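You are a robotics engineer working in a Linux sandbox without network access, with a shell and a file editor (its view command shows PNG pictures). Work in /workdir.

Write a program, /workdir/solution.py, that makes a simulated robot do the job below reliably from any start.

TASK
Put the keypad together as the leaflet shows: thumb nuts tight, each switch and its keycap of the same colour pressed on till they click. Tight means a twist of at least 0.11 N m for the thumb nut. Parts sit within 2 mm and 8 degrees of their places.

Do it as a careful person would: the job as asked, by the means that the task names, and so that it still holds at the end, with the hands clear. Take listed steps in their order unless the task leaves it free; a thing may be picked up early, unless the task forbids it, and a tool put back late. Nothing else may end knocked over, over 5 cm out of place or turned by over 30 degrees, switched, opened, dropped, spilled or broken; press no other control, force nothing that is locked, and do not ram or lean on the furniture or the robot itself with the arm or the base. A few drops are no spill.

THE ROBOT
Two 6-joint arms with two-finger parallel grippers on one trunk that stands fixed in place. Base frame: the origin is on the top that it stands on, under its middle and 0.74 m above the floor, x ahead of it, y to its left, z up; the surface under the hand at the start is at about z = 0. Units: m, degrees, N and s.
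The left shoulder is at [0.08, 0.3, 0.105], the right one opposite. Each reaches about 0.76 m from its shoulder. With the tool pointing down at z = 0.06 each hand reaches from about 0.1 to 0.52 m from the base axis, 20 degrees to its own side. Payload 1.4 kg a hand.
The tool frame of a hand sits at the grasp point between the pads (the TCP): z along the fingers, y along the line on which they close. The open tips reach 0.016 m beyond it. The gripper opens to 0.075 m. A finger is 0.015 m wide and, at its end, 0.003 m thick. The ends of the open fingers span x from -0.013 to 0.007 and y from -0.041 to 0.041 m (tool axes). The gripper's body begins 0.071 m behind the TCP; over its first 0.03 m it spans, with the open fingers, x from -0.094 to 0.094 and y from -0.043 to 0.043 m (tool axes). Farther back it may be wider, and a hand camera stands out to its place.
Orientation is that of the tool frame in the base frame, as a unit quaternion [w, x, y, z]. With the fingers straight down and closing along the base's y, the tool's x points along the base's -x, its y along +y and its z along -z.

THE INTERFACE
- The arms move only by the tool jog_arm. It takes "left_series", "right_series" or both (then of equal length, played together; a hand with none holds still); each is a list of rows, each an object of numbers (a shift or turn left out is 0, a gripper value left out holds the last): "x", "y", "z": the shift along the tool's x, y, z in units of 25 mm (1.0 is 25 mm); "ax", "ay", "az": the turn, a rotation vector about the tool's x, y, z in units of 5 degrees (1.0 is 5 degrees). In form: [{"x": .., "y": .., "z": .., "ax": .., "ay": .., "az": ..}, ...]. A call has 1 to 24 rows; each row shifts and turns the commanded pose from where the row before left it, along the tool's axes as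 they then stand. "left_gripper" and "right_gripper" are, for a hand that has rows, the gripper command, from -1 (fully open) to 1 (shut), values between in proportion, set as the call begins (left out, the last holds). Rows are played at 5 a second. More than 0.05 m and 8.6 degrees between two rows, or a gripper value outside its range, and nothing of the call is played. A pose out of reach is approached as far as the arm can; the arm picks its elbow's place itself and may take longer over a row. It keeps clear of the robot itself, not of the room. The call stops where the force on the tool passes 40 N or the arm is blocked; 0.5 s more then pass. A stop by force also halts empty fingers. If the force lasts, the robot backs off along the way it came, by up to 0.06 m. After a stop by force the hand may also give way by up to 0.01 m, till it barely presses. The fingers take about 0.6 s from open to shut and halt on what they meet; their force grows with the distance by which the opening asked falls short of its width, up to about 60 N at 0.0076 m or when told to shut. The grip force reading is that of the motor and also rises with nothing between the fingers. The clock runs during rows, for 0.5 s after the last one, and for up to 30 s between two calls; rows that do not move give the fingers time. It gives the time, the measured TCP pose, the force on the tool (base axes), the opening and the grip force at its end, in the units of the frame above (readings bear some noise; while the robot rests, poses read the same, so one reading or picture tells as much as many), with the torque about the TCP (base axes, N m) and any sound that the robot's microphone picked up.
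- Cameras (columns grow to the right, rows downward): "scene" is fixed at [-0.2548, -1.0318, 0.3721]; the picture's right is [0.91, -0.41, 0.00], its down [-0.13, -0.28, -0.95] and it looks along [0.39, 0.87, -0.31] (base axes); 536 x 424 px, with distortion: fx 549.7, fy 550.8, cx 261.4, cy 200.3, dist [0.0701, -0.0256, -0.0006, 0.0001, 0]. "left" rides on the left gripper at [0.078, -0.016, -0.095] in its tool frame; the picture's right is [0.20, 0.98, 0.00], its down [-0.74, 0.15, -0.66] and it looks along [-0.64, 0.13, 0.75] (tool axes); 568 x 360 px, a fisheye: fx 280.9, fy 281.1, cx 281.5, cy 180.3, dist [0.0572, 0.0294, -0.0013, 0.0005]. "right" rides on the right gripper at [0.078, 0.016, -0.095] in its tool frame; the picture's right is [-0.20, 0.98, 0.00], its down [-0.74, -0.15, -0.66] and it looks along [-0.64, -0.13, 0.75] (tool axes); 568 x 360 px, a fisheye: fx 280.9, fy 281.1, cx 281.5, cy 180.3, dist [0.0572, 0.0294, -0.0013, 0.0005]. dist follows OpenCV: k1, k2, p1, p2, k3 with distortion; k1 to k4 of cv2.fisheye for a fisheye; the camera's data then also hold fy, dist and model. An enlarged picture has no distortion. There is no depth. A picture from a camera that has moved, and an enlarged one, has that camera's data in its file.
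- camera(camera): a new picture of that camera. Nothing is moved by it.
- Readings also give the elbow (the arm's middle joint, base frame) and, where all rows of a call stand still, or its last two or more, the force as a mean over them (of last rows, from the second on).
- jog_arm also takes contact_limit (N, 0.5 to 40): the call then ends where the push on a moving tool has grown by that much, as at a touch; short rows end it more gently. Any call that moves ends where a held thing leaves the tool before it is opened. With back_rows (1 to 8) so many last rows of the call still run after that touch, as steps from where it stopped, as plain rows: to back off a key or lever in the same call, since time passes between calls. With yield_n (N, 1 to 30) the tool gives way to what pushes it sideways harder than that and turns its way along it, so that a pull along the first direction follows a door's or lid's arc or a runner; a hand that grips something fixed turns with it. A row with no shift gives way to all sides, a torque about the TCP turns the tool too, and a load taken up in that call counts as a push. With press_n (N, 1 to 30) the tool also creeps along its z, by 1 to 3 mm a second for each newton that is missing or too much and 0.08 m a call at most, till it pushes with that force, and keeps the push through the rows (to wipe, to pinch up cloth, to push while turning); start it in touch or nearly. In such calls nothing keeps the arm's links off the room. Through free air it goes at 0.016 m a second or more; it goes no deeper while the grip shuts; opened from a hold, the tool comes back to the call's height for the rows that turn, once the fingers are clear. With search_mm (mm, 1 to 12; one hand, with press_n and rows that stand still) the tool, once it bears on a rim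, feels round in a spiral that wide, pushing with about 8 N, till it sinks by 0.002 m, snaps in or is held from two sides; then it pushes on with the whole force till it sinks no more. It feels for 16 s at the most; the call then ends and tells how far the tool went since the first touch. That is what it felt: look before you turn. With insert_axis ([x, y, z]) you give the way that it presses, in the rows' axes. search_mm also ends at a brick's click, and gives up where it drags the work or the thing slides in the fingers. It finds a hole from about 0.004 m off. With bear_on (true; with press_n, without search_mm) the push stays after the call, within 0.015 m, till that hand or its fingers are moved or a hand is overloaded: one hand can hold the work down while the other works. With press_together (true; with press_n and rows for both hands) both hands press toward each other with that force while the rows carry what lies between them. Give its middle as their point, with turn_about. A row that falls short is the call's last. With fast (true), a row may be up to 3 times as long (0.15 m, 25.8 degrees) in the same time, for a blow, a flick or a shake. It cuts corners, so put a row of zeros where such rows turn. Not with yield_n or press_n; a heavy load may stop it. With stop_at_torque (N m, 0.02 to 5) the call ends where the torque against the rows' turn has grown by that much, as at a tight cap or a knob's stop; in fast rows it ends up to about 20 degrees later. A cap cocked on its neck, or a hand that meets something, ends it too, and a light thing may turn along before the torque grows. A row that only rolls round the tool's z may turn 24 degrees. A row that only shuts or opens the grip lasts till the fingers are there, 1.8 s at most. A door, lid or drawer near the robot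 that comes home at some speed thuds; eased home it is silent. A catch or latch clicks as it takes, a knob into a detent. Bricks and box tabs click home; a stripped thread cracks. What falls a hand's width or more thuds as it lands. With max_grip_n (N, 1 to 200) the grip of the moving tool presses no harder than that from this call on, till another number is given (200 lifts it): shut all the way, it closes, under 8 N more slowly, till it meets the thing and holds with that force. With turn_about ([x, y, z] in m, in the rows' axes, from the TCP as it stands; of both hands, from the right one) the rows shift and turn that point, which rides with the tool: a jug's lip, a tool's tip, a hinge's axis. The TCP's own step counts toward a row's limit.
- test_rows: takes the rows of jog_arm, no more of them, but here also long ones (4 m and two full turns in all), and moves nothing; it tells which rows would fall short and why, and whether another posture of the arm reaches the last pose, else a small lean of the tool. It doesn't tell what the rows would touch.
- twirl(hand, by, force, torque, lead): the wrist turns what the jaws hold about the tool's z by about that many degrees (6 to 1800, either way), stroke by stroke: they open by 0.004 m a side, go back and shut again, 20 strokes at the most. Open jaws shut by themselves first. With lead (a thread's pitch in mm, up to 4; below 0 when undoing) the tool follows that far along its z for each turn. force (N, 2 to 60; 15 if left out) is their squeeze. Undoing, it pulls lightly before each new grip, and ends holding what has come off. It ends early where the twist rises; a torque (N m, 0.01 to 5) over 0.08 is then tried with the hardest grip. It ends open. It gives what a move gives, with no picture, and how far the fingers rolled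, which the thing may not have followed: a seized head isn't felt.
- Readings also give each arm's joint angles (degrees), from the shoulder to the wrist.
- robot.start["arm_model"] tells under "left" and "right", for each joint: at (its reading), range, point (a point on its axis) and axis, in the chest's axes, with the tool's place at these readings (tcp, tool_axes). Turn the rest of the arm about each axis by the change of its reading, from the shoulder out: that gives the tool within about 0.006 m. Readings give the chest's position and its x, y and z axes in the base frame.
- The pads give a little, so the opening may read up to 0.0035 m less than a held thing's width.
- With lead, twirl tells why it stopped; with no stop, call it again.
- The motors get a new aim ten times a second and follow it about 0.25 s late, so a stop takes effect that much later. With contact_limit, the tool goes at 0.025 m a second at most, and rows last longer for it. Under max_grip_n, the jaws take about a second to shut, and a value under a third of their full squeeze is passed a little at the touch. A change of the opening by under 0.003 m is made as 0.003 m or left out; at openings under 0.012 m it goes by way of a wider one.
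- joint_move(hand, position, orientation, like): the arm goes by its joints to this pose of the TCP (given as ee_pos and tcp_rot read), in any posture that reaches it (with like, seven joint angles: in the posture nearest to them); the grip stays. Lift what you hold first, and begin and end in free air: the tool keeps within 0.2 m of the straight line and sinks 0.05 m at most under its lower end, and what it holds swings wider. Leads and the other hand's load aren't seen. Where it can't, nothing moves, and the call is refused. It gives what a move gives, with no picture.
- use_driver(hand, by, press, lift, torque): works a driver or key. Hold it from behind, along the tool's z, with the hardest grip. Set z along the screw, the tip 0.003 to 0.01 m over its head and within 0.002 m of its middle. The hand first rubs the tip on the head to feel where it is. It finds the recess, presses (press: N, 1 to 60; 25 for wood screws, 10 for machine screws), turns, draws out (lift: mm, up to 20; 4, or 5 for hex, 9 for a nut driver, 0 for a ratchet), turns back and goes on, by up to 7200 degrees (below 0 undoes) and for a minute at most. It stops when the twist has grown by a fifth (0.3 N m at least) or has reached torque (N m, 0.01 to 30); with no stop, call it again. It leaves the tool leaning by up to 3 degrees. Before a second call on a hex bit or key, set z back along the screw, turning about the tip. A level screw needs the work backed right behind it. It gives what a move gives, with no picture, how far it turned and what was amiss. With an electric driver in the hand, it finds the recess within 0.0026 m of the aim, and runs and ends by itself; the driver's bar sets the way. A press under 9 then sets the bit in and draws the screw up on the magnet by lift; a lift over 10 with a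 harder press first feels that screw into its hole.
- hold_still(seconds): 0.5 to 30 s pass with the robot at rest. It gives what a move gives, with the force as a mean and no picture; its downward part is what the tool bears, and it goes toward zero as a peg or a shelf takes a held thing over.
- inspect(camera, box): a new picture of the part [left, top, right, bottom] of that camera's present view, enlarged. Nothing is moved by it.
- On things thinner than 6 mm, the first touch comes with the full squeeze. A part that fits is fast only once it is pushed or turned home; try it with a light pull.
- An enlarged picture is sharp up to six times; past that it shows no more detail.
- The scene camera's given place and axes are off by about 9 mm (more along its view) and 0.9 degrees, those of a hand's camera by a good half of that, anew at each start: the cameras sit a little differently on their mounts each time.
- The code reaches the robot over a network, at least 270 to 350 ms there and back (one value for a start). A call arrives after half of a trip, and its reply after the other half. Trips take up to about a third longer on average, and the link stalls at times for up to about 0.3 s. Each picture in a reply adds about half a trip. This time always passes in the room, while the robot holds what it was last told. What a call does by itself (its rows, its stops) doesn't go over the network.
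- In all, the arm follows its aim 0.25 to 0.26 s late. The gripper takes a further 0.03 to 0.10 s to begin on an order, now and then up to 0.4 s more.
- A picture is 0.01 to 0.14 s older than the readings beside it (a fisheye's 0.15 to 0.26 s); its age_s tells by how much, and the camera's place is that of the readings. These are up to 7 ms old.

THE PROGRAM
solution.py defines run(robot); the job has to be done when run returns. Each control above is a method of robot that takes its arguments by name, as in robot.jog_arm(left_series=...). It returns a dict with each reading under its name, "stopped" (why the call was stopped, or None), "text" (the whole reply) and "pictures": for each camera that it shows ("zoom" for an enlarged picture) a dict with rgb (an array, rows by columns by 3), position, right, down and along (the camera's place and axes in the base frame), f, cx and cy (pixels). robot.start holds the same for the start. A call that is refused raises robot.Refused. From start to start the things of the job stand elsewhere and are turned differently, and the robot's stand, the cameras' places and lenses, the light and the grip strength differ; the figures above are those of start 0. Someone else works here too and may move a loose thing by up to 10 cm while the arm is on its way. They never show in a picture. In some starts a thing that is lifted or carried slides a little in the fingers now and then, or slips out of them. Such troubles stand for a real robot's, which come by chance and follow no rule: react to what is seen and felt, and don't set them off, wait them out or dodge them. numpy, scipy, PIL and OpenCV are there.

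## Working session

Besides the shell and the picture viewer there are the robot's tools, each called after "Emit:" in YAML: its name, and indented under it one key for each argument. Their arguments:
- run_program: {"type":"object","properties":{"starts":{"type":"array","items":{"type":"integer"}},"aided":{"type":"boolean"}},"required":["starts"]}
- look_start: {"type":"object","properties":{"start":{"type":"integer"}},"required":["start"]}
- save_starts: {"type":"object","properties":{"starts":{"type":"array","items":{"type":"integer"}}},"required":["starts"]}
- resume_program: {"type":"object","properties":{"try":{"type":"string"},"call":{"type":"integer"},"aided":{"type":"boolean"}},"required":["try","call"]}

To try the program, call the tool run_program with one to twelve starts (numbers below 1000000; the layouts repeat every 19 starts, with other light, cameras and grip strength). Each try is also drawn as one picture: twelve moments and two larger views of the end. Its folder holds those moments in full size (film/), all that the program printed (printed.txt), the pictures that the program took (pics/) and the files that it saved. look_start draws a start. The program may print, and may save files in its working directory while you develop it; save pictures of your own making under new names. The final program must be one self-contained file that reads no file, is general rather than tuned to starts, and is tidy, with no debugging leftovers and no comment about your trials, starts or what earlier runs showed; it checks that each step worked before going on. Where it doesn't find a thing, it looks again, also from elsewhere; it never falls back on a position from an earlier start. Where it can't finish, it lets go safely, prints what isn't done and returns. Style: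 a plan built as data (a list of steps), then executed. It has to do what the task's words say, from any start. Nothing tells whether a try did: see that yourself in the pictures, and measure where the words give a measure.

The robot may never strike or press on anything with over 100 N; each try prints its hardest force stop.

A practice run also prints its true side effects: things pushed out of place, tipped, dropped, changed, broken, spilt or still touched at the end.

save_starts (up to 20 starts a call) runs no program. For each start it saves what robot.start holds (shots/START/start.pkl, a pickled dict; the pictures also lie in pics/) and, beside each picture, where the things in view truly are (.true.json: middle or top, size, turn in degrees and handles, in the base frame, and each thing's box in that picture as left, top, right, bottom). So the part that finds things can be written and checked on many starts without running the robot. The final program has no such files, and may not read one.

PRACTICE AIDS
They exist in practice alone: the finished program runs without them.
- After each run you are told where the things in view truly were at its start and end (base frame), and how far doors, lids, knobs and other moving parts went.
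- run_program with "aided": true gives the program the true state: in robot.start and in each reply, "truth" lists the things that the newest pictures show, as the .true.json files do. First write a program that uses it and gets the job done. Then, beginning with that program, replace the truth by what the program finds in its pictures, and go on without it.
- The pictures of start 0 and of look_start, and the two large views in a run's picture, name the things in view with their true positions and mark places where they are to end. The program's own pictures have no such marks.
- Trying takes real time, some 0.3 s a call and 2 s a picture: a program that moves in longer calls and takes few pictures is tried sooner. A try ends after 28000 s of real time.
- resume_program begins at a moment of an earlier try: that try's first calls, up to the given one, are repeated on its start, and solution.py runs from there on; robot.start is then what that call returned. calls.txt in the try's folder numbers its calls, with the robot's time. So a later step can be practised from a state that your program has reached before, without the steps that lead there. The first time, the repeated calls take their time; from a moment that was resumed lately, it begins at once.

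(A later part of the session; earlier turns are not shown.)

```bash
cd /workdir && cat src/g_room.py && cat tracing.py
```

```text
# ---------------------------------------------------------------- the things and the room

class Thing:
    """A part of the keypad, and where it was last seen."""

    def __init__(self, kind, colour=None):
        self.kind, self.colour, self.shape = kind, colour, SHAPES[kind]
        self.hue = HUES.get(colour)
        self.sighting = self.key = self.case = self.site = None
        self.found, self.untouched, self.score, self.stops = False, True, 0.0, 0

    def __str__(self):
        return f"{self.colour or ''} {self.kind}".strip()

    @property
    def T(self):
        if self.site is not None:
            return self.case.T @ self.site
        arm, read, q, in_tool = self.sighting
        tool = arm.corrected(read, q)
        T = tool @ in_tool
        ray = T[:3, 3] - (tool @ arm.mount)[:3, 3]
        if self.kind in SMALL and norm(ray) > 0.22:  # from afar, its size tells its distance less well than the table
            T = pose(p=ray * (TRAY / 2 - self.lowest(T)) / ray[2]) @ T
        return T

    def lowest(self, T):
        return apply(T, self.shape.corners)[:, 2].min()

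    @property
    def middle(self):
        return apply(self.T, self.shape.middle)

    def seen(self, view, T, moved=False):
        self.sighting, self.found = (view.arm, view.read, view.q, inv(view.tool) @ T), True
        if moved or self.key is None:
            self.key = object()

    def left_by(self, arm):
        self.sighting, self.key = (arm, arm.read, arm.q, arm.grip), None

    def alike(self, T, like):
        """Of the poses in which the thing looks as it does at T, the one nearest to another."""
        degrees = heading((inv(T) @ like)[:3, 0] + np.cross((inv(T) @ like)[:3, 1], Z))
        return T @ turn(Z, degrees - wrap(degrees, SYMMETRY[self.kind]))


SYMMETRY = {"case": 360, "board": 360, "plate": 180, "nut": 1e-3, "switch": 90, "keycap": 90}
CELL, CORNER, CELLS = 0.003, np.array([-0.3, -0.96]), (400, 640)
GROUND = np.dstack([np.moveaxis(np.indices(CELLS) + 0.5, 0, -1) * CELL + CORNER, np.zeros(CELLS)])
TRAY, STAND = 0.006, 0.014
LEAFLETS_FROM, LEAFLET_SLOPE = 0.41, 1.8
BLOCKED = 50.0


def cells(points):
    index = ((np.asarray(points)[..., :2] - CORNER) / CELL).astype(int).clip(0, np.array(CELLS) - 1)
    return index[..., 0], index[..., 1]


def stamp(layer, points, value):
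    """Fill the cells under the hull of these points."""
    return cv2.fillConvexPoly(layer, cv2.convexHull(np.int32(np.transpose(cells(points)[::-1]))), float(value))


def under(points, margin=0.0):
    return widen(stamp(np.zeros(CELLS, np.uint8), points, 1), margin) > 0


def disc(radius):
    return cv2.getStructuringElement(cv2.MORPH_ELLIPSE, (2 * round(radius / CELL) + 1,) * 2)


def widen(layer, margin):
    return cv2.dilate(layer, disc(margin))


def without_specks(mask, radius):
    return cv2.morphologyEx(np.uint8(mask), cv2.MORPH_OPEN, disc(radius)) > 0


class Room:
    """Heights of what stays where it is. What isn't green table or a tray is taken to stand in the way."""

    def __init__(self, arms):
        self.arms, self.views, self.first_seen = arms, [], {}
        self.floor = self.tall = self.bare = self.inside = None

    @staticmethod
    def ground_in(view):
        """For each cell: 0 where the view doesn't show it, 2 where it shows bare table, else 1."""
        greenness = colours(view)[2]
        picture = 1 + cv2.medianBlur(np.uint8((greenness > 0.29) & (greenness < 0.8)), 5)
        picture[cover(view, view.hiders, 4)] = 0
        near = np.linalg.norm(GROUND - view.eye[:3, 3], axis=-1) < 0.7
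        return cv2.remap(picture, np.float32(view.project(GROUND)), None, cv2.INTER_NEAREST) * near

    def chart(self, things, afresh=False):
        for view in self.views:
            if afresh or not hasattr(view, "ground"):
                view.refresh()
                view.ground = self.ground_in(view)
        for_green, against = (sum(view.ground == value for view in self.views) for value in (2, 1))
        green = for_green > 0
        table = np.vstack([GROUND[without_specks(green, 0.02)][:, :2], [(0.38, 0.33), (0.38, -0.33)]])
        table = table[ConvexHull(table).vertices]
        self.inside = under(np.vstack([table, table * (0, 1) + (CORNER[0], 0)]))

        self.floor, known = np.zeros(CELLS, np.float32), green.copy()
        for kind, thing in self.first_seen.items():
            if kind == "case":
                known |= under(apply(thing.T, thing.shape.corners), 0.02)
                continue
            T = thing.T @ turn(Z, 180 * (thing.T[0, 1] < 0))
            tray = under(apply(T, prism(oblong(215, 255, at=(0, -88)), 0, 0) * MM), 0.012) & ~green
            self.floor[without_specks(tray, 0.006)] = TRAY
            stamp(self.floor, apply(T, thing.shape.corners * (0.9, 0.4, 1)), STAND)
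            known |= tray
        strange = without_specks(~known, 0.015)
        self.bare = self.inside & ~strange & (self.floor == 0) & ~without_specks(against > for_green, 0.012)

        far = cv2.morphologyEx(np.uint8(strange & (GROUND[..., 0] > LEAFLETS_FROM)), cv2.MORPH_CLOSE, disc(0.03)) > 0
        count = np.cumsum(far, 0)
        depth = (count - np.maximum.accumulate(np.where(far, 0, count), 0)) * CELL
        least = np.where(strange, 0.05, 0).astype(np.float32)
        for thing in (thing for thing in things if thing.found):
            least[under(apply(thing.T, thing.shape.corners), 0.035)] = 0
        for arm in self.arms:
            plate = under(arm.chain.foot + prism(oblong(76, 204), 0, 0) * MM)
            self.floor[plate], self.bare[plate], least[widen(np.uint8(plate), 0.02) > 0] = 0.02, False, 0
        self.tall = np.float32(np.where(self.inside, np.maximum(least, depth * LEAFLET_SLOPE), 9))


@functools.lru_cache(None)
def hand_points(opening_mm, side):
    """Points all over the fingers, the gripper's body and the camera, in the tool frame."""
    points = []
    for low, high in zip(np.array(FINGER), np.array(FINGER[1:])):
        for z, back, front, thick in (low, (low + high) / 2):
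            for x in np.linspace(back, front, 2 + int((front - back) / 22)):
                across = (0, thick) if z > -12 else (thick,)
                points += [(x, sign * (opening_mm / 2 + y), z) for sign in (1, -1) for y in across]
    points += [(x, y, -62) for x in (-94, -60, -25, 8) for y in (-1, 0, 1) * np.array(max(43, opening_mm / 2 + 24))]
    points += [(x, y, z) for x, y in circle(64, (-44, 0), 6) for z in (-100, -150)]
    points += [(78 + x, -16 * side + y, -102 + z) for x, y in circle(40, sides=6) for z in (-14, 12)]
    return np.array(points + [(x, -8 * side, -112) for x in (10, 35)]) * MM


def link_balls(joints, axes):
    """Balls (middles, radii) that fill an arm: its foot and upper arm first, then forearm and wrist."""
    shoulder, elbow, wrist = joints[1:4]
    above = unit(np.cross(wrist - elbow, axes[2])) * 0.03
    return (np.array([joints[0] * (1, 1, 0.6), *(shoulder + (elbow - shoulder) * k / 4 for k in range(5)),
                      *(elbow + (wrist - elbow) * k / 4 + above * (1 - k / 4) for k in range(1, 5)),
                      joints[4] + 0.035 * unit(joints[4] - joints[5] - axes[5] * (axes[5] @ (joints[4] - joints[5])))]),
            np.array([45, 48, 34, 34, 34, 48, 40, 36, 34, 38, 42]) * MM)


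POLE = np.array([(0, 0, 0)] + [(0, 0, 0.05 * k) for k in range(1, 10)]), np.array([0.06] + [0.025] * 9)
AROUND = np.vstack([np.c_[circle(2, sides=8), np.zeros(8)], -Z])


class Space:
    """The room with the given things in it, for telling how safe a posture is."""

    def __init__(self, room, things, margin):
        self.room, self.low = room, np.zeros(CELLS, np.float32)
        solids = [apply(T, solid[2]) for thing in things for T in [thing.T] for solid in thing.shape.solids]
        for corners in sorted(solids, key=lambda corners: corners[:, 2].max()):
            stamp(self.low, corners, corners[:, 2].max())
        self.clearance = cv2.distanceTransform(np.uint8(room.bare & (self.low == 0)), cv2.DIST_L2, 5) * CELL
        self.low = np.maximum(self.low, room.floor)
        self.near_low = widen(np.where(self.low > TRAY * 1.5, self.low + 0.008, self.low), 0.006)
        self.tall, self.near_tall = widen(room.tall, margin), widen(room.tall, margin + 0.021)
        self.bodies = {}
        for arm, other in itertools.permutations(room.arms):
            balls = link_balls(*other.chain.frames(other.parking)[1:])
            hand = apply(other.chain.forward(other.parking), [(-0.044, 0, -0.1), (-0.04, 0, -0.04), (0.07, 0, -0.1)])
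            self.bodies[arm] = np.vstack([POLE[0], balls[0], hand]), np.r_[POLE[1], balls[1], 0.05, 0.07, 0.035]

    def risk(self, arm, q, opening, load=None):
        """0 in free air, more when near or on something, over BLOCKED in something. load: points in the tool frame."""
        read, joints, axes = arm.chain.frames(q)
        middles, radii = link_balls(joints, axes)
        hand = hand_points(round(opening / MM), arm.side)
        hand = apply(arm.corrected(read, q), hand if load is None else np.vstack([hand, load]))
        limbs = (middles[3:, None] + radii[3:, None, None] * AROUND).reshape(-1, 3)
        points = np.vstack([hand, limbs])
        at, z = cells(points), np.maximum(points[:, 2], 0)
        others = self.bodies[arm]
        room = min((cdist(points, others[0]) - others[1]).min(), (cdist(hand, middles[:5]) - radii[:5]).min())
        dug = max((self.low[at] - points[:, 2]).max(), 0) / MM
        hits = (self.tall[at] > z).sum() + max(dug - 7, 0) + max(0.012 - room, 0) / MM
        return (0.1 * (self.near_low[at] > z).sum() + 0.15 * (self.near_tall[at] > z).sum() + 2.5 * min(dug, 7)
                + 0.4 * np.clip((0.035 - room) / MM, 0, 23) + (BLOCKED + hits if hits > 0 else 0))

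    def cost(self, arm, poses, opening, load=None):
        """How awkward the worst of these tool poses is; infinite if one can't be taken."""
        worst = 0.0
        for T in poses:
            q = arm.joints(T)
            risk = np.inf if q is None or arm.is_barred(q) else self.risk(arm, q, opening, load)
            if risk >= BLOCKED:
                return np.inf
            worst = max(worst, risk + max(14 - arm.chain.slack(q), 0) / 4 + abs(q[5]) / 120)
        return worst

    def routes(self, arm, goal, opening, load=None):
        """Lists of postures that lead safely to the goal posture, the better ones first."""
        start, chain = arm.q, arm.chain

        @functools.lru_cache(None)
        def risks(a, b):
            a, b = np.array(a), np.array(b)
            count = int(np.abs((b - a) * (1, 1, 1, 0.6, 0.6, 0.4)).max() / 2.5) + 1
            return [self.risk(arm, a + (b - a) * k / count, opening, load) for k in range(1, count + 1)]

        ends = [[], *([chain.lifted(start, h)] for h in (0.03, 0.07))]
        ways = [[[], [chain.lifted(goal, 0.03)], [chain.lifted(goal, 0.07)]]]
        ways += [[[arm.drawn_in(start, radius, roll), arm.drawn_in(goal, radius, roll), *last]
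                  for roll in (start[5], goal[5], 0, 90, -90) for last in ([], [chain.lifted(goal, 0.05)])]
                 for radius in (0.26, 0.21, 0.32)]
        limit = max(BLOCKED - 1, self.risk(arm, start, opening, load) + 2)
        fair = 1 + max(self.risk(arm, q, opening, load) for q in (start, goal))
        rough = []
        for way in ways:
            for middle, first in itertools.product(way, ends):
                route = [start, *first, *middle, goal]
                along = []
                for a, b in zip(route, route[1:]):
                    along += risks(tuple(a), tuple(b)) if max(along, default=0) <= limit else []
                if sum(along) <= 2 * fair and max(along) <= fair:
                    yield route[1:]
                elif max(along) <= limit:
                    rough.append((sum(along), route[1:]))
        yield from (route for _, route in sorted(rough, key=lambda item: item[0]))
"""dev: tracing hooks around lib"""
import lib,builtins,time,os,pickle,traceback
from lib import *
from lib import _f
T0=time.time()
def log(*a,**k):
    with open('log.txt','a') as f: builtins.print(*a,**k,file=f)
lib.print=lambda *a: (log('PRINT',*a),builtins.print(*[str(x)[:110] for x in a]),sys.exc_info()[0] not in (None,Trouble) and log(traceback.format_exc()))
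class D: n=0; depth=0; truth={}; k=0; job=None; pics=True
_call=Link.call
def call(s,control,**k):
    r=_call(s,control,**k); D.n+=1
    for t in r.get('truth') or []:
        D.truth[t['name']]=t
    extra=[l for l in r['text'].split('\n') if not l.startswith(('t:','left_','right_','chest','left joints','right joints','truth')) and 'its own' not in l and 'stops so far' not in l]
    if control=='test_rows': extra=[l for l in extra if 'fall short' in l]
    if control=='camera': extra=[]
    if extra or r['stopped']: log('  '*D.depth+'[%d %s]'%(D.n,control),r['stopped'],[e[:160] for e in extra])
    s.readings.pop('pictures',None); s.readings.pop('truth',None)
    return r
Link.call=call
Link.__getstate__=lambda s:{k:v for k,v in s.__dict__.items() if k!='robot'}
def brief(x):
    if isinstance(x,Arm): return x.name[0].upper()
    if isinstance(x,np.ndarray) and x.shape==(4,4): return '<%.0f %.0f %.0f h%.0f t%.0f>'%(*(x[:3,3]*1e3),heading(x[:3,0]),min(angle(x[:3,2],Z),angle(x[:3,2],-Z)))
    if isinstance(x,Grasp): return 'g(%d,%d,%d%s)'%(x.yaw,x.lean,x.offset,',%d,%d'%(x.skew,x.cant) if x.skew or x.cant else '')
    if isinstance(x,(float,np.floating)): return '%.3g'%x
    if isinstance(x,(list,tuple)): return '['+' '.join(map(brief,x[:4]))+']'
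    if isinstance(x,(View,Space)): return '.'
    if isinstance(x,Fit): return '%.2f'%x.score
    return str(x)[:60]
def hook(cls,name,after=None,quiet=False):
    f=cls.__dict__[name]; static=isinstance(f,staticmethod); f=f.__func__ if static else f
    def g(*a,**k):
        t=time.process_time(); head='%s(%s)'%(name,' '.join(map(brief,a[0 if static or cls is Arm else 1:])))
        if not quiet: log('  '*D.depth+'%d %s'%(D.n,head))
        D.depth+=1
        try: r=f(*a,**k)
        except Trouble as e: log('  '*D.depth+'!!',name,e); raise
        finally: D.depth-=1
        t=time.process_time()-t
        if quiet: log('  '*D.depth+'%d %s'%(D.n,head),'->',brief(r),after(r,*a) if after else '','cpu %.1f'%t if t>1.5 else '')
        elif after: log('  '*D.depth+'  =',after(r,*a))
        return r
    setattr(cls,name,staticmethod(g) if static else g)
def save(view,items,tag):
    os.makedirs('dbg',exist_ok=True); im=None
    for sh,T,hid in items: im=draw(view,sh,T,hid,im)
    if im is None: im=np.uint8(255*(view.rgb[:,:,::-1]/255.)**0.7)
    cv2.imwrite(f'dbg/{D.n:04d}_{tag}.jpg',im,[1,90])
_refit=lib.refit
def refit(view,thing,T,hiders=(),shape=None,*more):
    f=_refit(view,thing,T,hiders,shape,*more); tag=str(thing).replace(' ','_')
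    save(view,[(shape or thing.shape,f.T,view.hiders+list(hiders))],tag)
    log('  '*D.depth+'%d refit %s %.2f n%.0f d'%(D.n,thing,f.score,f.seen),six(inv(T)@f.T).round(1))
    if f.score<0.8: dump(view,(thing.kind,thing.colour,T,list(hiders),shape),tag)
    return f
def dump(view,data,tag):
    v=View({'f':1,'cx':0,'cy':0},None); v.__dict__.update({k:x for k,x in view.__dict__.items() if k not in('arm','smoothed','colours','cues','ground')})
    pickle.dump((v,data),open(f'dbg/{D.n:04d}_{tag}.pkl','wb'))
lib.refit=refit
_rec=lib.recognise
def recognise(view,hue,near,kinds=SMALL,hiders=()):
    k,f=_rec(view,hue,near,kinds,hiders)
    if len(kinds)>1:
        save(view,[(SHAPES[k],f.T,view.hiders)] if k else [],'rec'); log('  '*D.depth+'%d rec hue %.0f'%(D.n,hue),(near*1e3).round(),k,'%.2f'%f.score,brief(f.T),'tilt %.0f'%angle(f.T[:3,2],Z))
    return k,f
lib.recognise=recognise
def fr(a): r=a.link.readings; return 'F%s w%.1f'%(r[a.name+'_ft_force'],a.opening/MM)
hook(Arm,'find_mount',lambda r,a:(a.mount_known,six(a.stated_mount@inv(a.mount))),True)
hook(Arm,'shut',lambda r,a,*_:fr(a),True); hook(Arm,'press',lambda r,a,*_:(fr(a),'z %.1f'%(a.pose[2,3]/MM)),True)
hook(Arm,'open',lambda r,a,*_:fr(a)+' tw %.2f'%a.twist,True)
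hook(Arm,'settle',lambda r,a,T,*_:six(inv(T)@a.pose).round(1),True)
for n in('put_down_pose','case_move'): hook(Planner,n,None,True)
hook(Job,'choose',None,True); hook(Hands,'catches',lambda r,*a:r)
hook(Lookout,'note',lambda r,s,t,*_:brief(t.T),True)
hook(Lookout,'check_grip',lambda r,s,a,*_:(six(inv(a.grip)).round(1),round(a.grip_score,2)),True)
hook(Lookout,'sight',lambda r,s,a,*_:(save(r,[(s.model(s.case),s.case.T,r.hiders)]+([(a.part.shape,r.tool@a.grip,r.hiders[:1])] if a.part else []),'sight'),'%.2f'%s.case.score)[1],True)
hook(Lookout,'locate_on_case',lambda r,s,a,p:None if r[0] is None else six(inv(p.site)@r[0]).round(1),True)
hook(Lookout,'scan',lambda r,s,a:(save(s.room.views[-1],[],'scan'),[str(t) for t in s.things if not t.found].__len__(),a.errors[3:6].round(1))[1:])
for n in('travel','park'): hook(Hands,n,None,True) if n=='travel' else None
for n in('search','approach','pick','put_down','seat','tap','screw_down','roll_upright'): hook(Hands,n)
hook(Hands,'feed',lambda r,s,a,*_:(r,fr(a)))
hook(Hands,'lower',lambda r,s,a,g,*_:fr(a),True)
_miss=Hands.miss
def ms(s,a,site):
    r=_miss(s,a,site); log('  '*D.depth+'%d miss'%D.n,six(r[0]).round(1),'%.2f'%r[1],fr(a)); return r
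Hands.miss=ms
_trace=Arm.trace
def tr(s,poses,rest=0,**o):
    r=_trace(s,poses,rest,**o)
    if 'stop_at_torque' in o or (s.opening<0.02 and s.opening>0.014 and not s.part and len(poses)==2 and s.pose[2,3]<0.06): log('  '*D.depth+'twist %.2f'%s.twist,fr(s))
    return r
Arm.trace=tr
def chart_picture(job,name):
    r=job.hands.room; sp=job.planner.space(); im=np.zeros(CELLS+(3,),np.uint8)
    im[r.bare]=(60,120,60); im[r.floor>0]=(130,170,190); im[sp.low>0.009]=(255,255,255); im[r.tall>0]=(0,0,160); im[r.tall>0.06]=(0,100,200); im[r.tall>5]=(80,40,40)
    cv2.imwrite(name,im[::-1,::-1])
_do=Job.do
def do(s,step):
    k=s.plan.index(step); D.job=s
    if k:
        for v in s.hands.room.views: v.smoothed={}
        if k in(1,2,3,4,5,8,11,14): pickle.dump((s,D.n),open(f'step{k}.pkl','wb'))
    log('=== STEP',k,step,'call',D.n,'t %.0f real %.0f'%(s.link.readings['t'],time.time()-T0))
    r=_do(s,step)
    if k==0: chart_picture(s,'chart.png'); log([(str(t),brief(t.T)) if t.found else (str(t),None) for t in s.things])
    return r
Job.do=do
def run(robot,last=99,resume=None):
    try:
        if resume:
            job,D.n=pickle.load(open(resume,'rb')); job.link.robot=robot; job.link.clicked=False; first=int(resume.split('step')[-1][:-4]); [setattr(a,'barred',list(a.barred)*isinstance(a.barred,list)) for a in job.hands.arms]
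        else: job,first=Job(robot,PLAN),0
        undone=list(itertools.dropwhile(job.do,[job.plan[k] for k in last] if isinstance(last,list) else job.plan[first:last])); job.withdraw(); log('UNDONE',len(undone),'call',D.n,'real %.0f'%(time.time()-T0)); builtins.print('undone',len(undone))
    except Exception: log(traceback.format_exc()); builtins.print(traceback.format_exc()[-300:])
```

```bash
cd /workdir && cat src/e_arm.py | sed -n 1,260p
```

```text
# ---------------------------------------------------------------- the arms

class Trouble(Exception):
    """A step went wrong in a way that may be mended by trying again."""


DOWN = np.diag([-1.0, 1, -1])
WIDEST = 0.075
TIP = 0.016
STILL = {"z": 0}

# What the readings miss, as a mean and a spread: the joints' zeros (degrees), the sag of five joints,
# a turn (degrees) and a shift (mm) of the arm's foot, and a turn and a shift of the hand.
ERROR_MEAN = np.array([0, 0.2, 0.3, -1, 0, 0, 0.15, -0.08, 0.71, 0.83, 1.26, 0, -1.45, 0,
                       0, 0, 0, 0, 0, 0, 0, 0, 0])
ERROR_SPREAD = np.array([0.35, 0.3, 0.3, 3.5, 2.5, 3, 0.03, 0.06, 0.1, 0.1, 0.3, 0.25, 0.2, 0.25,
                         4, 4, 2, 0.2, 0.2, 0.5, 1.5, 0.8, 0.6])


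def eye_of(picture):
    axes = np.transpose([picture["right"], picture["down"], picture["along"]])
    return pose(Rotation.from_matrix(axes).as_matrix(), picture["position"])


def row_between(A, B):
    step = inv(A) @ B
    values = np.r_[step[:3, 3] / 0.025, rotvec(step[:3, :3]) / DEG / 5]
    return dict(zip(("x", "y", "z", "ax", "ay", "az"), values.tolist()))


class HandView(View):
    """A picture from a hand's camera, placed by the arm's readings."""

    def __init__(self, picture, arm):
        super().__init__(picture, None)
        self.arm, self.read, self.q, self.carried = arm, arm.read, arm.q, arm.carried()
        self.refresh()

    def refresh(self):
        """Take up what has since been learnt about the arm's errors."""
        self.tool = self.arm.corrected(self.read, self.q)
        self.eye, self.hiders = self.tool @ self.arm.mount, [(shape, self.tool @ T) for shape, T in self.carried]

    def empty_handed(self):
        """The same view with the fingers alone taken to hide things."""
        view = copy.copy(self)
        view.hiders, view.cues = self.hiders[:1], {}
        return view


class Link:
    """The robot, its newest readings, and whether the last thing that it heard was a part clicking home."""

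    def __init__(self, robot):
        self.robot, self.readings, self.clicked = robot, dict(robot.start), False

    def call(self, control, **arguments):
        try:
            reply = getattr(self.robot, control)(**arguments)
        except self.robot.Refused as refusal:
            raise Trouble(f"{control} was refused: {refusal}") from None
        self.readings.update(reply)
        for sound in re.findall("snap|click|pop", " ".join(re.findall("^heard.*", reply["text"], re.MULTILINE))):
            self.clicked = sound != "pop"
        return reply


class Arm:
    """One arm. Its poses are corrected for what the readings miss, unless they are called read."""

    def __init__(self, link, name):
        start = link.robot.start
        self.link, self.name, self.side = link, name, 1 if name == "left" else -1
        self.chain = Chain(start["arm_model"][name], np.array(start["chest position"]))
        self.lens = start["pictures"][name]
        self.stated_mount = self.mount = inv(self.read) @ eye_of(self.lens)
        self.errors, self._at_start = ERROR_MEAN.copy(), 0.0
        self._at_start = self.leverage(self.chain.at)[:3, :14]
        self.part, self.grip, self.grip_score = None, None, 0.0
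        self.mount_known, self.parking, self.barred = False, self.q, []
        self.blind_spot = cover(self.camera(), [(jaws(13), self.pose)], 14)

    # ---- readings

    @property
    def read(self):
        w, x, y, z = self.link.readings[self.name + "_tcp_rot"]
        return pose(Rotation.from_quat([x, y, z, w]).as_matrix(), self.link.readings[self.name + "_ee_pos"])

    @property
    def q(self):
        return np.array(self.link.readings[self.name + "_joint angles"])[JOINTS]

    @property
    def opening(self):
        return self.link.readings[self.name + "_grip_width"]

    @property
    def force(self):
        return np.array(self.link.readings[self.name + "_ft_force"])

    @property
    def twist(self):
        """The torque on the tool about the vertical."""
        return self.link.readings[self.name + "_torque"][2]

    @property
    def pose(self):
        return self.corrected(self.read, self.q)

    def station(self, azimuth, radius, height, roll=0):
        """A pose with the tool pointing down; angles count outward, away from the other arm."""
        around = rot(Z * self.side * azimuth * DEG)
        return pose(rot(Z * self.side * roll * DEG) @ around @ DOWN, self.chain.foot + around @ (radius, 0, height))

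    def leverage(self, q):
        """How each of the errors shifts and turns the tool at these joint angles."""
        T, points, axes = self.chain.frames(q)
        p, R, same, none = T[:3, 3], T[:3, :3], np.eye(3), np.zeros((3, 3))
        joints = np.vstack([np.cross(axes, p - points).T, axes.T]) * DEG
        load = 10 * (np.cross(apply(T, (-0.03, 0, -0.09)) - points, -Z) * axes).sum(1)
        columns = np.hstack([joints, (joints * load)[:, 1:],
                             np.vstack([np.cross(same, p - self.chain.foot).T, same]) * DEG,
                             np.vstack([same, none]) * MM, np.vstack([none, R]) * DEG, np.vstack([R, none]) * MM])
        columns[:3, :14] -= self._at_start
        return columns

    def corrected(self, read, q):
        error = self.leverage(q) @ self.errors
        return pose(rot(error[3:]) @ read[:3, :3], read[:3, 3] + error[:3])

    def to_read(self, T, q):
        """What the readings are when the tool is at T, with the joints near q."""
        error = self.leverage(q) @ self.errors
        return pose(rot(-error[3:]) @ T[:3, :3], T[:3, 3] - error[:3])

    def joints(self, T, margin=3.0):
        """Joint angles that bring the tool to T, or None."""
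        q = self.chain.solve(T, margin - 12)
        for last in (margin - 3, margin):
            q = q if q is None else self.chain.solve(self.to_read(T, q), last)
        return q

    # ---- motion

    def play(self, rows, may_stop=False, **options):
        """Play rows. A stop is a trouble unless it may stop; then it tells whether it did."""
        for first in range(0, len(rows), 24):
            reply = self.link.call("jog_arm", **{self.name + "_series": rows[first:first + 24]}, **options)
            if reply["stopped"] and may_stop:
                return True
            if reply["stopped"]:
                raise Trouble(f"the {self.name} arm was {reply['stopped']}")
        return False

    def trace(self, poses, rest=0, **options):
        """Go through these read poses, taking the first one for where the tool stands."""
        return self.play([row_between(*pair) for pair in zip(poses, poses[1:])] + [STILL] * rest, **options)

    def aim(self, T):
        """The read pose that brings the tool to T."""
        q = self.joints(T, -3)
        if q is None:
            raise Trouble(f"a pose is out of the {self.name} arm's reach")
        return self.to_read(T, q)

    def move(self, T, step=0.02, **options):
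        """Go straight toward a pose, by as much as the readings say is missing."""
        start, goal = self.read, self.aim(T)
        distance, degrees = gap(start, goal)
        count = int(max(distance / step, degrees / 6)) + 1
        return self.trace([blend(start, goal, k / count) for k in range(count + 1)], **options)

    def settle(self, T, within=0.9 * MM, tries=4):
        """Go to a pose and mend what the joints' friction leaves over."""
        owed = np.zeros(3)
        for count in range(tries):
            self.move(T, rest=1)
            distance, degrees = gap(self.pose, T)
            owed += (T - self.pose)[:3, 3] * (count > 0)
            if (distance < within and degrees < within / MM) or norm(owed) > 4 * MM:
                break

    def path(self, postures):
        """Read poses along the way by the joints from here through these postures."""
        poses, step = [self.chain.forward(self.q)], 0.03 if self.part else 0.045
        for a, b in zip([self.q] + postures, postures):
            for count in itertools.count(int(np.abs(b - a).max() / 12) + 1):
                leg = [self.chain.forward(a + (b - a) * k / count) for k in range(count + 1)]
                if np.all(np.max([gap(*pair) for pair in zip(leg, leg[1:])], 0) < (step, 8.4)):
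                    break
            poses += leg[1:]
        return poses

    def shortfalls(self, poses):
        """For each step through these read poses, whether the robot finds it out of reach or against its body."""
        poses = [poses[round(k)] for k in np.linspace(0, len(poses) - 1, min(len(poses), 25))]
        rows = [row_between(*pair) for pair in zip(poses, poses[1:])]
        text = self.link.call("test_rows", **{self.name + "_series": rows})["text"]
        short = re.findall(r"\d+", text.partition("fall short")[2].partition("(")[0])
        return [str(number + 1) in short for number in range(len(rows))]

    def cramped(self, T):
        """Whether the tool is near the robot's own body at T."""
        return min(norm((T[:3, 3] - self.chain.foot)[:2]), norm(T[:2, 3])) < 0.21

    def is_barred(self, q):
        return any(np.abs(q - other).max() < 3 for other in self.barred)

    def allowed(self, T):
        """Whether the robot lets the tool go to T. It is asked where its body is near."""
        q = self.joints(T, -3)
        if q is None or self.is_barred(q):
            return False
        if self.cramped(T) and self.shortfalls(self.path([self.drawn_in(q, 0.26, q[5]), q]))[-1]:
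            self.barred.append(q)
        return not self.is_barred(q)

    def drawn_in(self, q, radius, roll):
        """The posture that faces the same way as another, with the tool raised and at this radius."""
        bent = self.chain.solve(self.station(0, radius, 0.13), -np.inf).clip(self.chain.low + 2, self.chain.high - 2)
        return np.r_[q[0], bent[1:5], roll]

    def rise(self, height):
        """Go up by this much, swinging in where the arm can't go straight up."""
        goal = raised(self.pose, height)
        if self.joints(goal, 1) is None:
            self.trace(self.path([self.chain.lifted(self.q, height)]), rest=1)
        else:
            self.settle(goal, 0.2 * height, 3)

    def open(self, width):
        self.play([STILL], **{self.name + "_gripper": 1 - 2 * min(width / WIDEST, 1)})

    def shut(self, force):
        self.play([STILL] * 2, max_grip_n=force, **{self.name + "_gripper": 1})

    def press(self, force, rows):
        """Push straight down with this force."""
        self.play([STILL] * rows, press_n=force, insert_axis=(-self.read[2, :3]).tolist())

    # ---- the hand's camera

    def camera(self, T=None):
        return View(self.lens, (self.pose if T is None else T) @ self.mount)

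    def carried(self):
        """The shapes that ride with the tool, each with its pose in the tool frame."""
        return [(jaws(round(self.opening / MM)), np.eye(4))] + ([(self.part.shape, self.grip)] if self.part else [])

    def overlooks(self, T, points):
        """How well these points of the table would show from a tool pose, from 0 to 1."""
        camera = self.camera(T)
        pixels = camera.project(points)
        clear = cv2.remap(np.uint8(~self.blind_spot), np.float32(pixels), None, cv2.INTER_NEAREST)
        distance = np.linalg.norm(points - camera.eye[:3, 3], axis=-1)
        return clear * camera.inside(pixels, 18) * np.clip((0.56 - distance) / 0.18, 0, 1)
```

```bash
cd /workdir && cat lg.sh; for s in 8 9 10 11 14; do echo "--- $s"; grep -n "=== STEP\|PRINT\|case_move" runs/043_start$s/log.txt | cut -c1-150 | head -24; done; ls runs/043_start9 runs/043_start9/dbg | head -60
```

```text
#!/bin/bash
# lg.sh RUN STEP [N]: the log of one step
sed -n "/=== STEP $2 /,/=== STEP $(($2+1)) /p" runs/$1/log.txt | grep -v ' note(\|check_grip(. \.)\|^ \{4,\}[0-9]* sight(' | cut -c1-${4:-135} | head -${3:-80}
--- 8
1:=== STEP 0 stand the case call 0 t 0 real 0
164:233 case_move([lay the board lay the plate tighten the brass nut tighten the brass nut]) -> None  
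166:=== STEP 1 lay the board call 233 t 317 real 242
232:=== STEP 2 lay the plate call 275 t 363 real 281
308:=== STEP 3 tighten the brass nut call 323 t 417 real 348
434:=== STEP 4 tighten the brass nut call 441 t 672 real 577
651:PRINT tighten the brass nut: it can't be brought to its seat
854:PRINT tighten the brass nut: it can't be brought to its seat
1057:PRINT tighten the brass nut: it can't be brought to its seat
1260:PRINT tighten the brass nut: it can't be brought to its seat
1463:PRINT tighten the brass nut: it can't be brought to its seat
1666:PRINT tighten the brass nut: it can't be brought to its seat
1869:PRINT tighten the brass nut: it can't be brought to its seat
2072:PRINT tighten the brass nut: it can't be brought to its seat
--- 9
1:=== STEP 0 stand the case call 0 t 0 real 0
90:110 case_move([lay the board lay the plate tighten the brass nut tighten the brass nut]) -> None  
92:=== STEP 1 lay the board call 110 t 125 real 137
116:PRINT lay the board: the case isn't where it was
134:PRINT lay the board: the case isn't where it was
152:PRINT lay the board: the case isn't where it was
170:PRINT lay the board: the case isn't where it was
188:PRINT lay the board: the case isn't where it was
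206:PRINT lay the board: the case isn't where it was
224:PRINT lay the board: the case isn't where it was
242:PRINT lay the board: the case isn't where it was
--- 10
1:=== STEP 0 stand the case call 0 t 0 real 0
91:PRINT stand the case: unsupported operand type(s) for -: 'NoneType' and 'float'
97:    move = self.planner.case_move(self.plan[1:])
101:  File "/workdir/src/h_plan.py", line 286, in case_move
114:PRINT stand the case: unsupported operand type(s) for -: 'NoneType' and 'float'
120:    move = self.planner.case_move(self.plan[1:])
124:  File "/workdir/src/h_plan.py", line 286, in case_move
137:PRINT stand the case: unsupported operand type(s) for -: 'NoneType' and 'float'
143:    move = self.planner.case_move(self.plan[1:])
147:  File "/workdir/src/h_plan.py", line 286, in case_move
160:PRINT stand the case: unsupported operand type(s) for -: 'NoneType' and 'float'
166:    move = self.planner.case_move(self.plan[1:])
170:  File "/workdir/src/h_plan.py", line 286, in case_move
183:PRINT stand the case: unsupported operand type(s) for -: 'NoneType' and 'float'
189:    move = self.planner.case_move(self.plan[1:])
193:  File "/workdir/src/h_plan.py", line 286, in case_move
206:PRINT stand the case: unsupported operand type(s) for -: 'NoneType' and 'float'
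212:    move = self.planner.case_move(self.plan[1:])
216:  File "/workdir/src/h_plan.py", line 286, in case_move
229:PRINT stand the case: unsupported operand type(s) for -: 'NoneType' and 'float'
235:    move = self.planner.case_move(self.plan[1:])
239:  File "/workdir/src/h_plan.py", line 286, in case_move
252:PRINT stand the case: unsupported operand type(s) for -: 'NoneType' and 'float'
258:    move = self.planner.case_move(self.plan[1:])
--- 11
1:=== STEP 0 stand the case call 0 t 0 real 0
80:95 case_move([lay the board lay the plate tighten the brass nut tighten the brass nut]) -> None  
82:=== STEP 1 lay the board call 95 t 117 real 110
148:=== STEP 2 lay the plate call 136 t 167 real 153
227:=== STEP 3 tighten the brass nut call 181 t 218 real 210
428:PRINT tighten the brass nut: it can't be brought to its seat
631:PRINT tighten the brass nut: it can't be brought to its seat
834:PRINT tighten the brass nut: it can't be brought to its seat
1037:PRINT tighten the brass nut: it can't be brought to its seat
1240:PRINT tighten the brass nut: it can't be brought to its seat
1443:PRINT tighten the brass nut: it can't be brought to its seat
1646:PRINT tighten the brass nut: it can't be brought to its seat
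1849:PRINT tighten the brass nut: it can't be brought to its seat
--- 14
1:=== STEP 0 stand the case call 0 t 0 real 0
78:85 case_move([lay the board lay the plate tighten the brass nut tighten the brass nut]) -> None  
80:=== STEP 1 lay the board call 85 t 92 real 109
169:=== STEP 2 lay the plate call 164 t 184 real 178
237:=== STEP 3 tighten the brass nut call 207 t 230 real 230
439:PRINT tighten the brass nut: it can't be brought to its seat
643:PRINT tighten the brass nut: it can't be brought to its seat
847:PRINT tighten the brass nut: it can't be brought to its seat
1051:PRINT tighten the brass nut: it can't be brought to its seat
1255:PRINT tighten the brass nut: it can't be brought to its seat
1459:PRINT tighten the brass nut: it can't be brought to its seat
1663:PRINT tighten the brass nut: it can't be brought to its seat
1867:PRINT tighten the brass nut: it can't be brought to its seat
runs/043_start9:
calls.txt
chart.png
dbg
film
film.png
log.txt
pics
printed.txt
solution.py
step1.pkl

runs/043_start9/dbg:
0020_rec.jpg
0021_rec.jpg
0022_rec.jpg
0023_rec.jpg
0024_rec.jpg
0024_scan.jpg
0032_rec.jpg
0033_rec.jpg
0034_rec.jpg
0035_rec.jpg
0035_scan.jpg
0042_rec.jpg
0043_rec.jpg
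0044_rec.jpg
0045_rec.jpg
0046_rec.jpg
0047_rec.jpg
0047_scan.jpg
0055_rec.jpg
0056_rec.jpg
0057_rec.jpg
0057_scan.jpg
0065_rec.jpg
0066_rec.jpg
0067_rec.jpg
0068_rec.jpg
0068_scan.jpg
0074_scan.jpg
0080_scan.jpg
0084_scan.jpg
0090_scan.jpg
0096_scan.jpg
0103_board.jpg
0103_scan.jpg
0110_scan.jpg
0117_board.jpg
0120_board.jpg
0123_board.jpg
0130_board.jpg
0134_case.jpg
0134_case.pkl
0141_scan.jpg
0145_scan.jpg
0152_scan.jpg
0158_case.jpg
0158_case.pkl
0165_scan.jpg
```

```bash
cd /workdir && ./lg.sh 043_start9 1 62 150; cat src/i_eyes.py
```

```text
=== STEP 1 lay the board call 110 t 125 real 137
110 choose(lay the board) -> [board L g(0,-12,30)]  
110 approach(L board g(0,-12,30))
  115 travel(L <438 194 76 h98 t9>) -> None  
  116 open(L 0.042) -> None F[0.0, -0.4, 0.8] w42.0 tw 0.06 
  117 refit board 1.05 n643 d [-4.6  2.   0.5 -1.2 -3.  -3.4]
117 pick(L board g(0,-12,30))
  119 settle(L <444 197 50 h95 t12> 0.0015 2) -> None [-0.4  1.1 -0.1 -0.   0.3  0. ] 
  120 refit board 1.06 n537 d [-0.7  1.2 -0.  -0.2 -0.   0.1]
  122 settle(L <445 195 37 h95 t12> 0.0015 2) -> None [ 0.6 -0.6 -0.5 -0.  -0.3  0. ] 
  123 refit board 1.06 n537 d [ 0.5  0.3 -0.2 -0.  -0.   0.1]
  127 settle(L <445 193 30 h95 t12>) -> None [ 0.4  0.6  0.4 -0.1  0.1  0.1] 
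  128 shut(L 40) -> None F[1.8, -0.1, -0.4] w29.0 
  129 settle(L <446 193 58 h95 t12> 0.0056 3) -> None [ 0.3 -0.7  0.5  0.2  0.2 -0. ] 
    130 refit board 1.03 n370 d [-0.2 -0.  -0.2 -0.3  0.1 -0.2]
  130 check_grip(L) -> None (array([-31.9,  -0.2,  15.6,  -0.1, 168. ,   0.7]), np.float64(0.88)) 
130 seat(L <0 0 15 h0 t0>)
  133 travel(L <337 -83 47 h171 t12>) -> None  
    134 refit case 0.53 n363 d [ 1.4 32.1  0.7  0.7  0.1 14. ]
    !! sight the case isn't where it was
  !! seat the case isn't where it was
PRINT lay the board: the case isn't where it was
136 settle(L <335 -82 61 h171 t12> 0.004 3) -> None [ 2.8  0.5 -0.5  0.1 -0.1 -0. ] 
137 search([case])
  140 travel(L <293 67 110 h45 t0>) -> None  
  140 scan(L)
    = (1, array([-3. , -0.9,  1.1]))
  144 travel(L <293 67 110 h135 t0>) -> None  
  144 scan(L)
    = (1, array([-3. , -0.9,  1.1]))
  150 travel(R <330 -300 150 h180 t0>) -> None  
  150 scan(R)
    = (0, array([ 1.4, -2.8,  2. ]))
152 seat(L <0 0 15 h0 t0>)
  157 travel(L <334 -82 47 h171 t12>) -> None  
    158 refit case 0.58 n389 d [ 5.7 32.2 -0.4  0.6 -0.1 13.3]
    !! sight the case isn't where it was
  !! seat the case isn't where it was
PRINT lay the board: the case isn't where it was
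160 settle(L <334 -83 68 h171 t12> 0.004 3) -> None [ 0.5  0.1 -1.2 -0.   0.   0. ] 
161 search([case])
  164 travel(L <293 67 110 h45 t0>) -> None  
  164 scan(L)
    = (1, array([-2.9, -0.8,  1.2]))
  168 travel(L <293 67 110 h135 t0>) -> None  
  168 scan(L)
    = (1, array([-2.9, -0.8,  1.2]))
  174 travel(R <330 -300 150 h180 t0>) -> None  
  174 scan(R)
    = (0, array([ 1.4, -2.8,  2. ]))
176 seat(L <0 0 15 h0 t0>)
  181 travel(L <335 -82 47 h170 t12>) -> None  
    182 refit case 0.53 n384 d [ 3.6 31.2  0.7  0.5 -0.4 13.5]
    !! sight the case isn't where it was
  !! seat the case isn't where it was
PRINT lay the board: the case isn't where it was
184 settle(L <335 -82 68 h170 t12> 0.004 3) -> None [-0.3  0.3  2.3 -0.1  0.1  0. ] 
185 search([case])
  188 travel(L <293 67 110 h45 t0>) -> None  
  188 scan(L)
    = (1, array([-2.9, -0.8,  1.4]))
  192 travel(L <293 67 110 h135 t0>) -> None  


# ---------------------------------------------------------------- keeping track of the things

NUDGES = ((0, 0), (3, 0), (-3, 0), (6, 0), (-6, 0), (0, 3), (0, -3))


@functools.lru_cache(None)
def faint(kind):
    """A part's shape as a piece of the keypad, where a small part's edges count for less."""
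    shape = copy.copy(SHAPES[kind])
    if kind in SMALL:
        shape.weight, shape.cue = shape.weight / 4, np.full(len(shape.cue), "")
    return shape


def colour_of(view, kind, T):
    hue = hue_of(view, kind, T)
    return "brass" if kind == "nut" else min(COLOURS, key=lambda colour: abs(HUES[colour] - hue))


def refit_small(view, thing, T, hiders):
    """Glare and shade can hide a part's colour, so its edges alone will do where it is just as expected."""
    kind, shape = thing.kind, thing.shape
    set_tint(view, thing.hue)
    starts = [shift(x * MM, y * MM) @ T for x, y in ((0, 0), (2, 2), (2, -2), (-2, 2), (-2, -2))]
    fits = [best_fit(view, shape, starts, (2.5, 1.5, 0.8, 0.4), hiders)]
    fits[0].score = likeness(view, kind, fits[0])
    if fits[0].score < 0.88:
        fits.append(recognise(view, thing.hue, apply(T, shape.middle), [kind], hiders)[1])
    fits = [fit for fit in fits if fit.score > 0.3 and colour_of(view, kind, fit.T) == thing.colour]
    if not any(fit.score > 0.88 for fit in fits):
        fits.append(best_fit(view, shape, starts, (1.5, 0.8, 0.4), hiders, ((1.5 * MM,) * 3, (1, 1, 2))))
        fits[-1].score *= min(1.0, 0.72 + 0.45 * filled(view, kind, fits[-1].T)) / USUAL_SCORE[kind] * 0.97
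    return max(fits, key=lambda fit: fit.score - 0.01 * min(gap(thing.alike(fit.T, T), T)[1], 12))


def refit(view, thing, T, hiders=(), shape=None, spreads=((5 * MM,) * 3, (1.5, 1.5, 3))):
    """Fit a thing that should be near T. The score is about 1 where it is there."""
    kind, shape, hiders = thing.kind, shape or thing.shape, view.hiders + list(hiders)
    if kind in SMALL:
        fit = refit_small(view, thing, T, hiders)
    else:
        starts = [T @ shift(x * MM, y * MM) for x, y in NUDGES]
        fit = best_fit(view, shape, starts, (2.5, 1.5, 1, 0.5), hiders, spreads)
        if fit.score < 0.88 * USUAL_SCORE[kind] and angle(T[:3, 2], Z) < 10:
            starts = [fit.T, *match_long(view, kind, shape, T, 0.045, range(-12, 13, 3))]
            fit = best_fit(view, shape, starts, (4, 3, 2, 1, 0.5), hiders, spreads)
            starts = [fit.T @ shift(x * MM) for x in HOLES[1:4] - HOLES[2]]
            fit = best_fit(view, shape, starts, (2.5, 1.5, 1, 0.5), hiders, spreads)
        fit.score *= min(1.0, fit.seen / 100) / USUAL_SCORE[kind]
    fit.T = thing.alike(fit.T, T)
    return fit


class Lookout:
    """Finds the things in the pictures of the hands' cameras."""

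    def __init__(self, room, things):
        self.room, self.things, self.case = room, things, things[0]
        self.calibration, self.no_parts = Calibration(room.arms), []

    def model(self, thing, without=None):
        """A thing's shape; that of the case includes what has been put on it."""
        parts = [part for part in self.things if part.site is not None and part is not without and thing is self.case]
        return joined([(thing.shape, np.eye(4)), *((faint(part.kind), part.site) for part in parts)])

    def note(self, thing, view, fit, learn=True):
        """Take a fit for the thing's place, and learn from it about the arm."""
        middle = apply(fit.T, thing.shape.middle)
        thing.seen(view, fit.T, moved=not thing.found or norm(middle - thing.middle) > 0.045)
        height = None
        if thing.kind in LARGE:
            first = self.room.first_seen.get(thing.kind)
            if first is None or (thing.untouched and norm(first.middle - middle) > 0.15):
                first = self.room.first_seen[thing.kind] = copy.copy(thing)
            height = 0.0 if thing is self.case else STAND if first.key is thing.key else None
            first.sighting = thing.sighting if first.key is thing.key else first.sighting
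        if learn:
            self.calibration.add(view, fit, thing.shape.middle, thing.key, height)

    def studs(self):
        return [apply(self.case.T, (x * MM, 0, 0.018)) for x in STUDS if self.case.found]

    def confirm(self, arm, thing, margin=0.02, learn=True):
        """Look closely where a thing should be, and tell whether it is there."""
        shape = self.model(thing)
        view = arm.look(apply(thing.T, shape.corners), margin)
        fit = refit(view, thing, thing.T, shape=shape)
        there = fit.score > (0.7 if thing.kind in LARGE else 0.62)
        if there:
            self.note(thing, view, fit, learn)
        return there

    def scan(self, arm):
        """Look from where the arm stands for whatever is missing."""
        view = arm.look()
        self.room.views.append(view)
        for thing in self.things:
            if thing.kind in LARGE and thing.site is None and thing is not arm.part:
                view.refresh()
                if not thing.found:
                    self._seek_long(view, thing)
                elif sum(sighting[0] is arm and sighting[-1] is not None for sighting in self.calibration.sightings) < 4:
                    index, _ = visible_edges(view, thing.shape, thing.T, view.hiders)
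                    if thing.shape.weight[index].sum() > 480 and norm(thing.middle - view.eye[:3, 3]) < 0.42:
                        self.confirm(arm, thing, 0.03)
        self.room.chart(self.things)
        accounted = []
        for hue, outline in blobs(view):
            view.refresh()
            self._seek_small(view, hue, view.on_level(outline.mean(0), 0.009), accounted)
        view.smoothed.clear()

    def _seek_long(self, view, thing):
        kind, shape = thing.kind, self.model(thing)
        ahead = pose(p=view.on_level(view.size / 2, 0.0 if thing is self.case else STAND))
        starts = [T for T in match_long(view, kind, shape, ahead, 0.26, range(0, 180, 5))
                  if T[0, 3] > 0 and (self.room.tall[cells(T[:3, 3])] < 0.15 or T[0, 3] < LEAFLETS_FROM)]
        fit = best_fit(view, shape, starts, (6, 4, 2.5), view.hiders, ((0.03,) * 3, (5, 5, 10)))
        if fit.score > 0.52 and fit.seen > 300:
            view = view.arm.look(apply(fit.T, shape.corners), 0.015)
            starts = [fit.T @ turn(Z, yaw) @ shift(x * MM) for yaw in range(0, 360, SYMMETRY[kind] // 2)
                      for x in (0, -9.5, 9.5, -19, 19)]
            fit = best_fit(view, shape, starts, (5, 3, 2, 1, 0.5), view.hiders, ((0.03,) * 3, (5, 5, 10)))
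            plausible = fit.seen > 300 and angle(fit.T[:3, 2], Z) < 20 and abs(fit.T[2, 3]) < 0.06
            if plausible and fit.score > 0.75 * USUAL_SCORE[kind] and beats_chance(view, shape, fit):
                self.note(thing, view, fit)
                for nut, stud in itertools.product(self.things if thing is self.case else (), self.studs()):
                    if nut.kind == "nut" and nut.found and nut.site is None and norm(nut.middle - stud) < 0.045:
                        nut.found = False

    def _seek_small(self, view, hue, place, accounted):
        """Make out a coloured patch, unless it is known or can't be a missing part."""
        alike = [thing for thing in self.things if thing.hue is not None and abs(thing.hue - hue) < 24]

        def shows_at(point, within):
            return norm(view.project(point) - view.project(place)) < within * view.scale(place)

        known = [thing for thing in alike if thing.found and shows_at(thing.middle, 0.012)]
        accounted += known
        if (known or all(thing.found for thing in alike) or self.room.tall[cells(place)] > 0.06
                or (25 < hue < 55 and any(shows_at(stud, 0.015) for stud in self.studs()))
                or sum(norm(place - other) < 0.02 for other in self.no_parts) > 1):
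            return
        view = view.arm.look(place, 0.022)
        kind, fit = recognise(view, hue, place)
        if fit.score < 0.72:
            self.no_parts.append(place)
            return
        colour, middle = colour_of(view, kind, fit.T), apply(fit.T, SHAPES[kind].middle)
        loose = [thing for thing in self.things if (thing.kind, thing.colour) == (kind, colour)
                 and thing not in accounted and thing is not view.arm.part]
        same = [thing for thing in loose if thing.found and norm(thing.middle - middle) < 0.05]
        for thing in (same or [thing for thing in loose if not thing.found])[:1]:
            accounted.append(thing)
            if thing.site is None:
                self.note(thing, view, fit)

    def check_grip(self, arm, view=None):
        """See how the held part lies in the fingers; in a given picture, if it still lies about as it did."""
        part = arm.part
        if view:
            view = view.empty_handed()
            if part.hue is not None:
                set_tint(view, part.hue)
            T = view.tool @ arm.grip
            fit = fit_shape([view], part.shape, T, (0.8, 0.4), view.hiders, (T, (0.3 * MM,) * 3, (0.3,) * 3))
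            if fit.score > 0.85 * arm.grip_score:
                arm.grip = inv(view.tool) @ fit.T
                return
        view = arm.look(apply(arm.pose @ arm.grip, part.shape.corners), 0.008).empty_handed()
        shape, arm.grip_score = self.model(part), 0.0
        fit = refit(view, part, view.tool @ arm.grip, shape=shape)
        grip = inv(view.tool) @ fit.T
        astray = np.abs(apply(grip, shape.middle) - PAD)[1:].max()
        least, farthest = (0.55, 0.05) if part.kind in LARGE else (0.45, 0.016)
        if fit.score < least or astray > farthest:
            raise Trouble(f"the {part} can't be made out in the fingers")
        arm.grip, arm.grip_score = grip, fit_shape([view], shape, fit.T, (0.4,), view.hiders).score

    def sight(self, arm, part=None, afresh=True):
        """See where the case is, with a part on it left out, and how the held part lies."""
        shape, C = self.model(self.case, part), self.case.T
        view = arm.look(apply(C, shape.corners), 0.006)
        hiders = [(part.shape, part.T)] if part else []
        spreads = (3 * MM, 3 * MM, 1.5 * MM), (0.4, 0.4, 1)
        fit = fit_shape([view], shape, C, (2.5, 1.5, 1, 0.5), view.hiders + hiders, (C, *spreads))
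        fit.score /= USUAL_SCORE["case"]
        if afresh or fit.score < 0.93 * self.case.score:
            fit = max(fit, refit(view, self.case, C, hiders, shape, spreads), key=lambda fit: fit.score)
        if fit.score < 0.62:
            self.case.found = False
            raise Trouble("the case isn't where it was")
        self.case.score = fit.score
        self.note(self.case, view, fit, learn=False)
        if arm.part:
            self.check_grip(arm, view)
        return view

    def locate_on_case(self, arm, part):
        """Where a part that was put on the case lies, in the case's frame; None if it doesn't show there."""
        view = self.sight(arm, part)
        eye = view.eye[:3, 3] * (1, 1, 0)
        view.hiders += [(other.shape, other.T) for other in self.things if other.site is not None and other.kind in SMALL
                        and norm(other.middle * (1, 1, 0) - eye) < norm(part.middle * (1, 1, 0) - eye) - 0.005]
        hiders = [(self.model(self.case, part), self.case.T)]
        fit = refit(view, part, part.T, hiders)
        if part.kind in SMALL:
            seated = best_fit(view, part.shape, [raised(part.T, height * MM) for height in (0, 1.5, 3)], (1.2, 0.7, 0.4),
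                              view.hiders + hiders, ((0.5 * MM, 0.5 * MM, 1.5 * MM), (1.5, 1.5, 3)))
            colour = min(1.0, filled(view, part.kind, seated.T) / 0.6)
            seated.score *= colour / USUAL_SCORE[part.kind]
            if arm.link.clicked and colour > 0.6:
                return part.site, view
            fit = seated if seated.score > 0.8 * fit.score else fit
        T = inv(self.case.T) @ fit.T
        if part.kind in SMALL:  # its bearing is seen better than its distance
            ray = unit(apply(T, part.shape.middle) - apply(inv(self.case.T), view.eye[:3, 3]))
            farther = (part.site - T)[:2, 3] @ ray[:2] / max(ray[:2] @ ray[:2], 0.15)
            T = pose(p=ray * np.clip(farther, -4 * MM, 4 * MM)) @ T
        return T if fit.score > 0.55 else None, view
```

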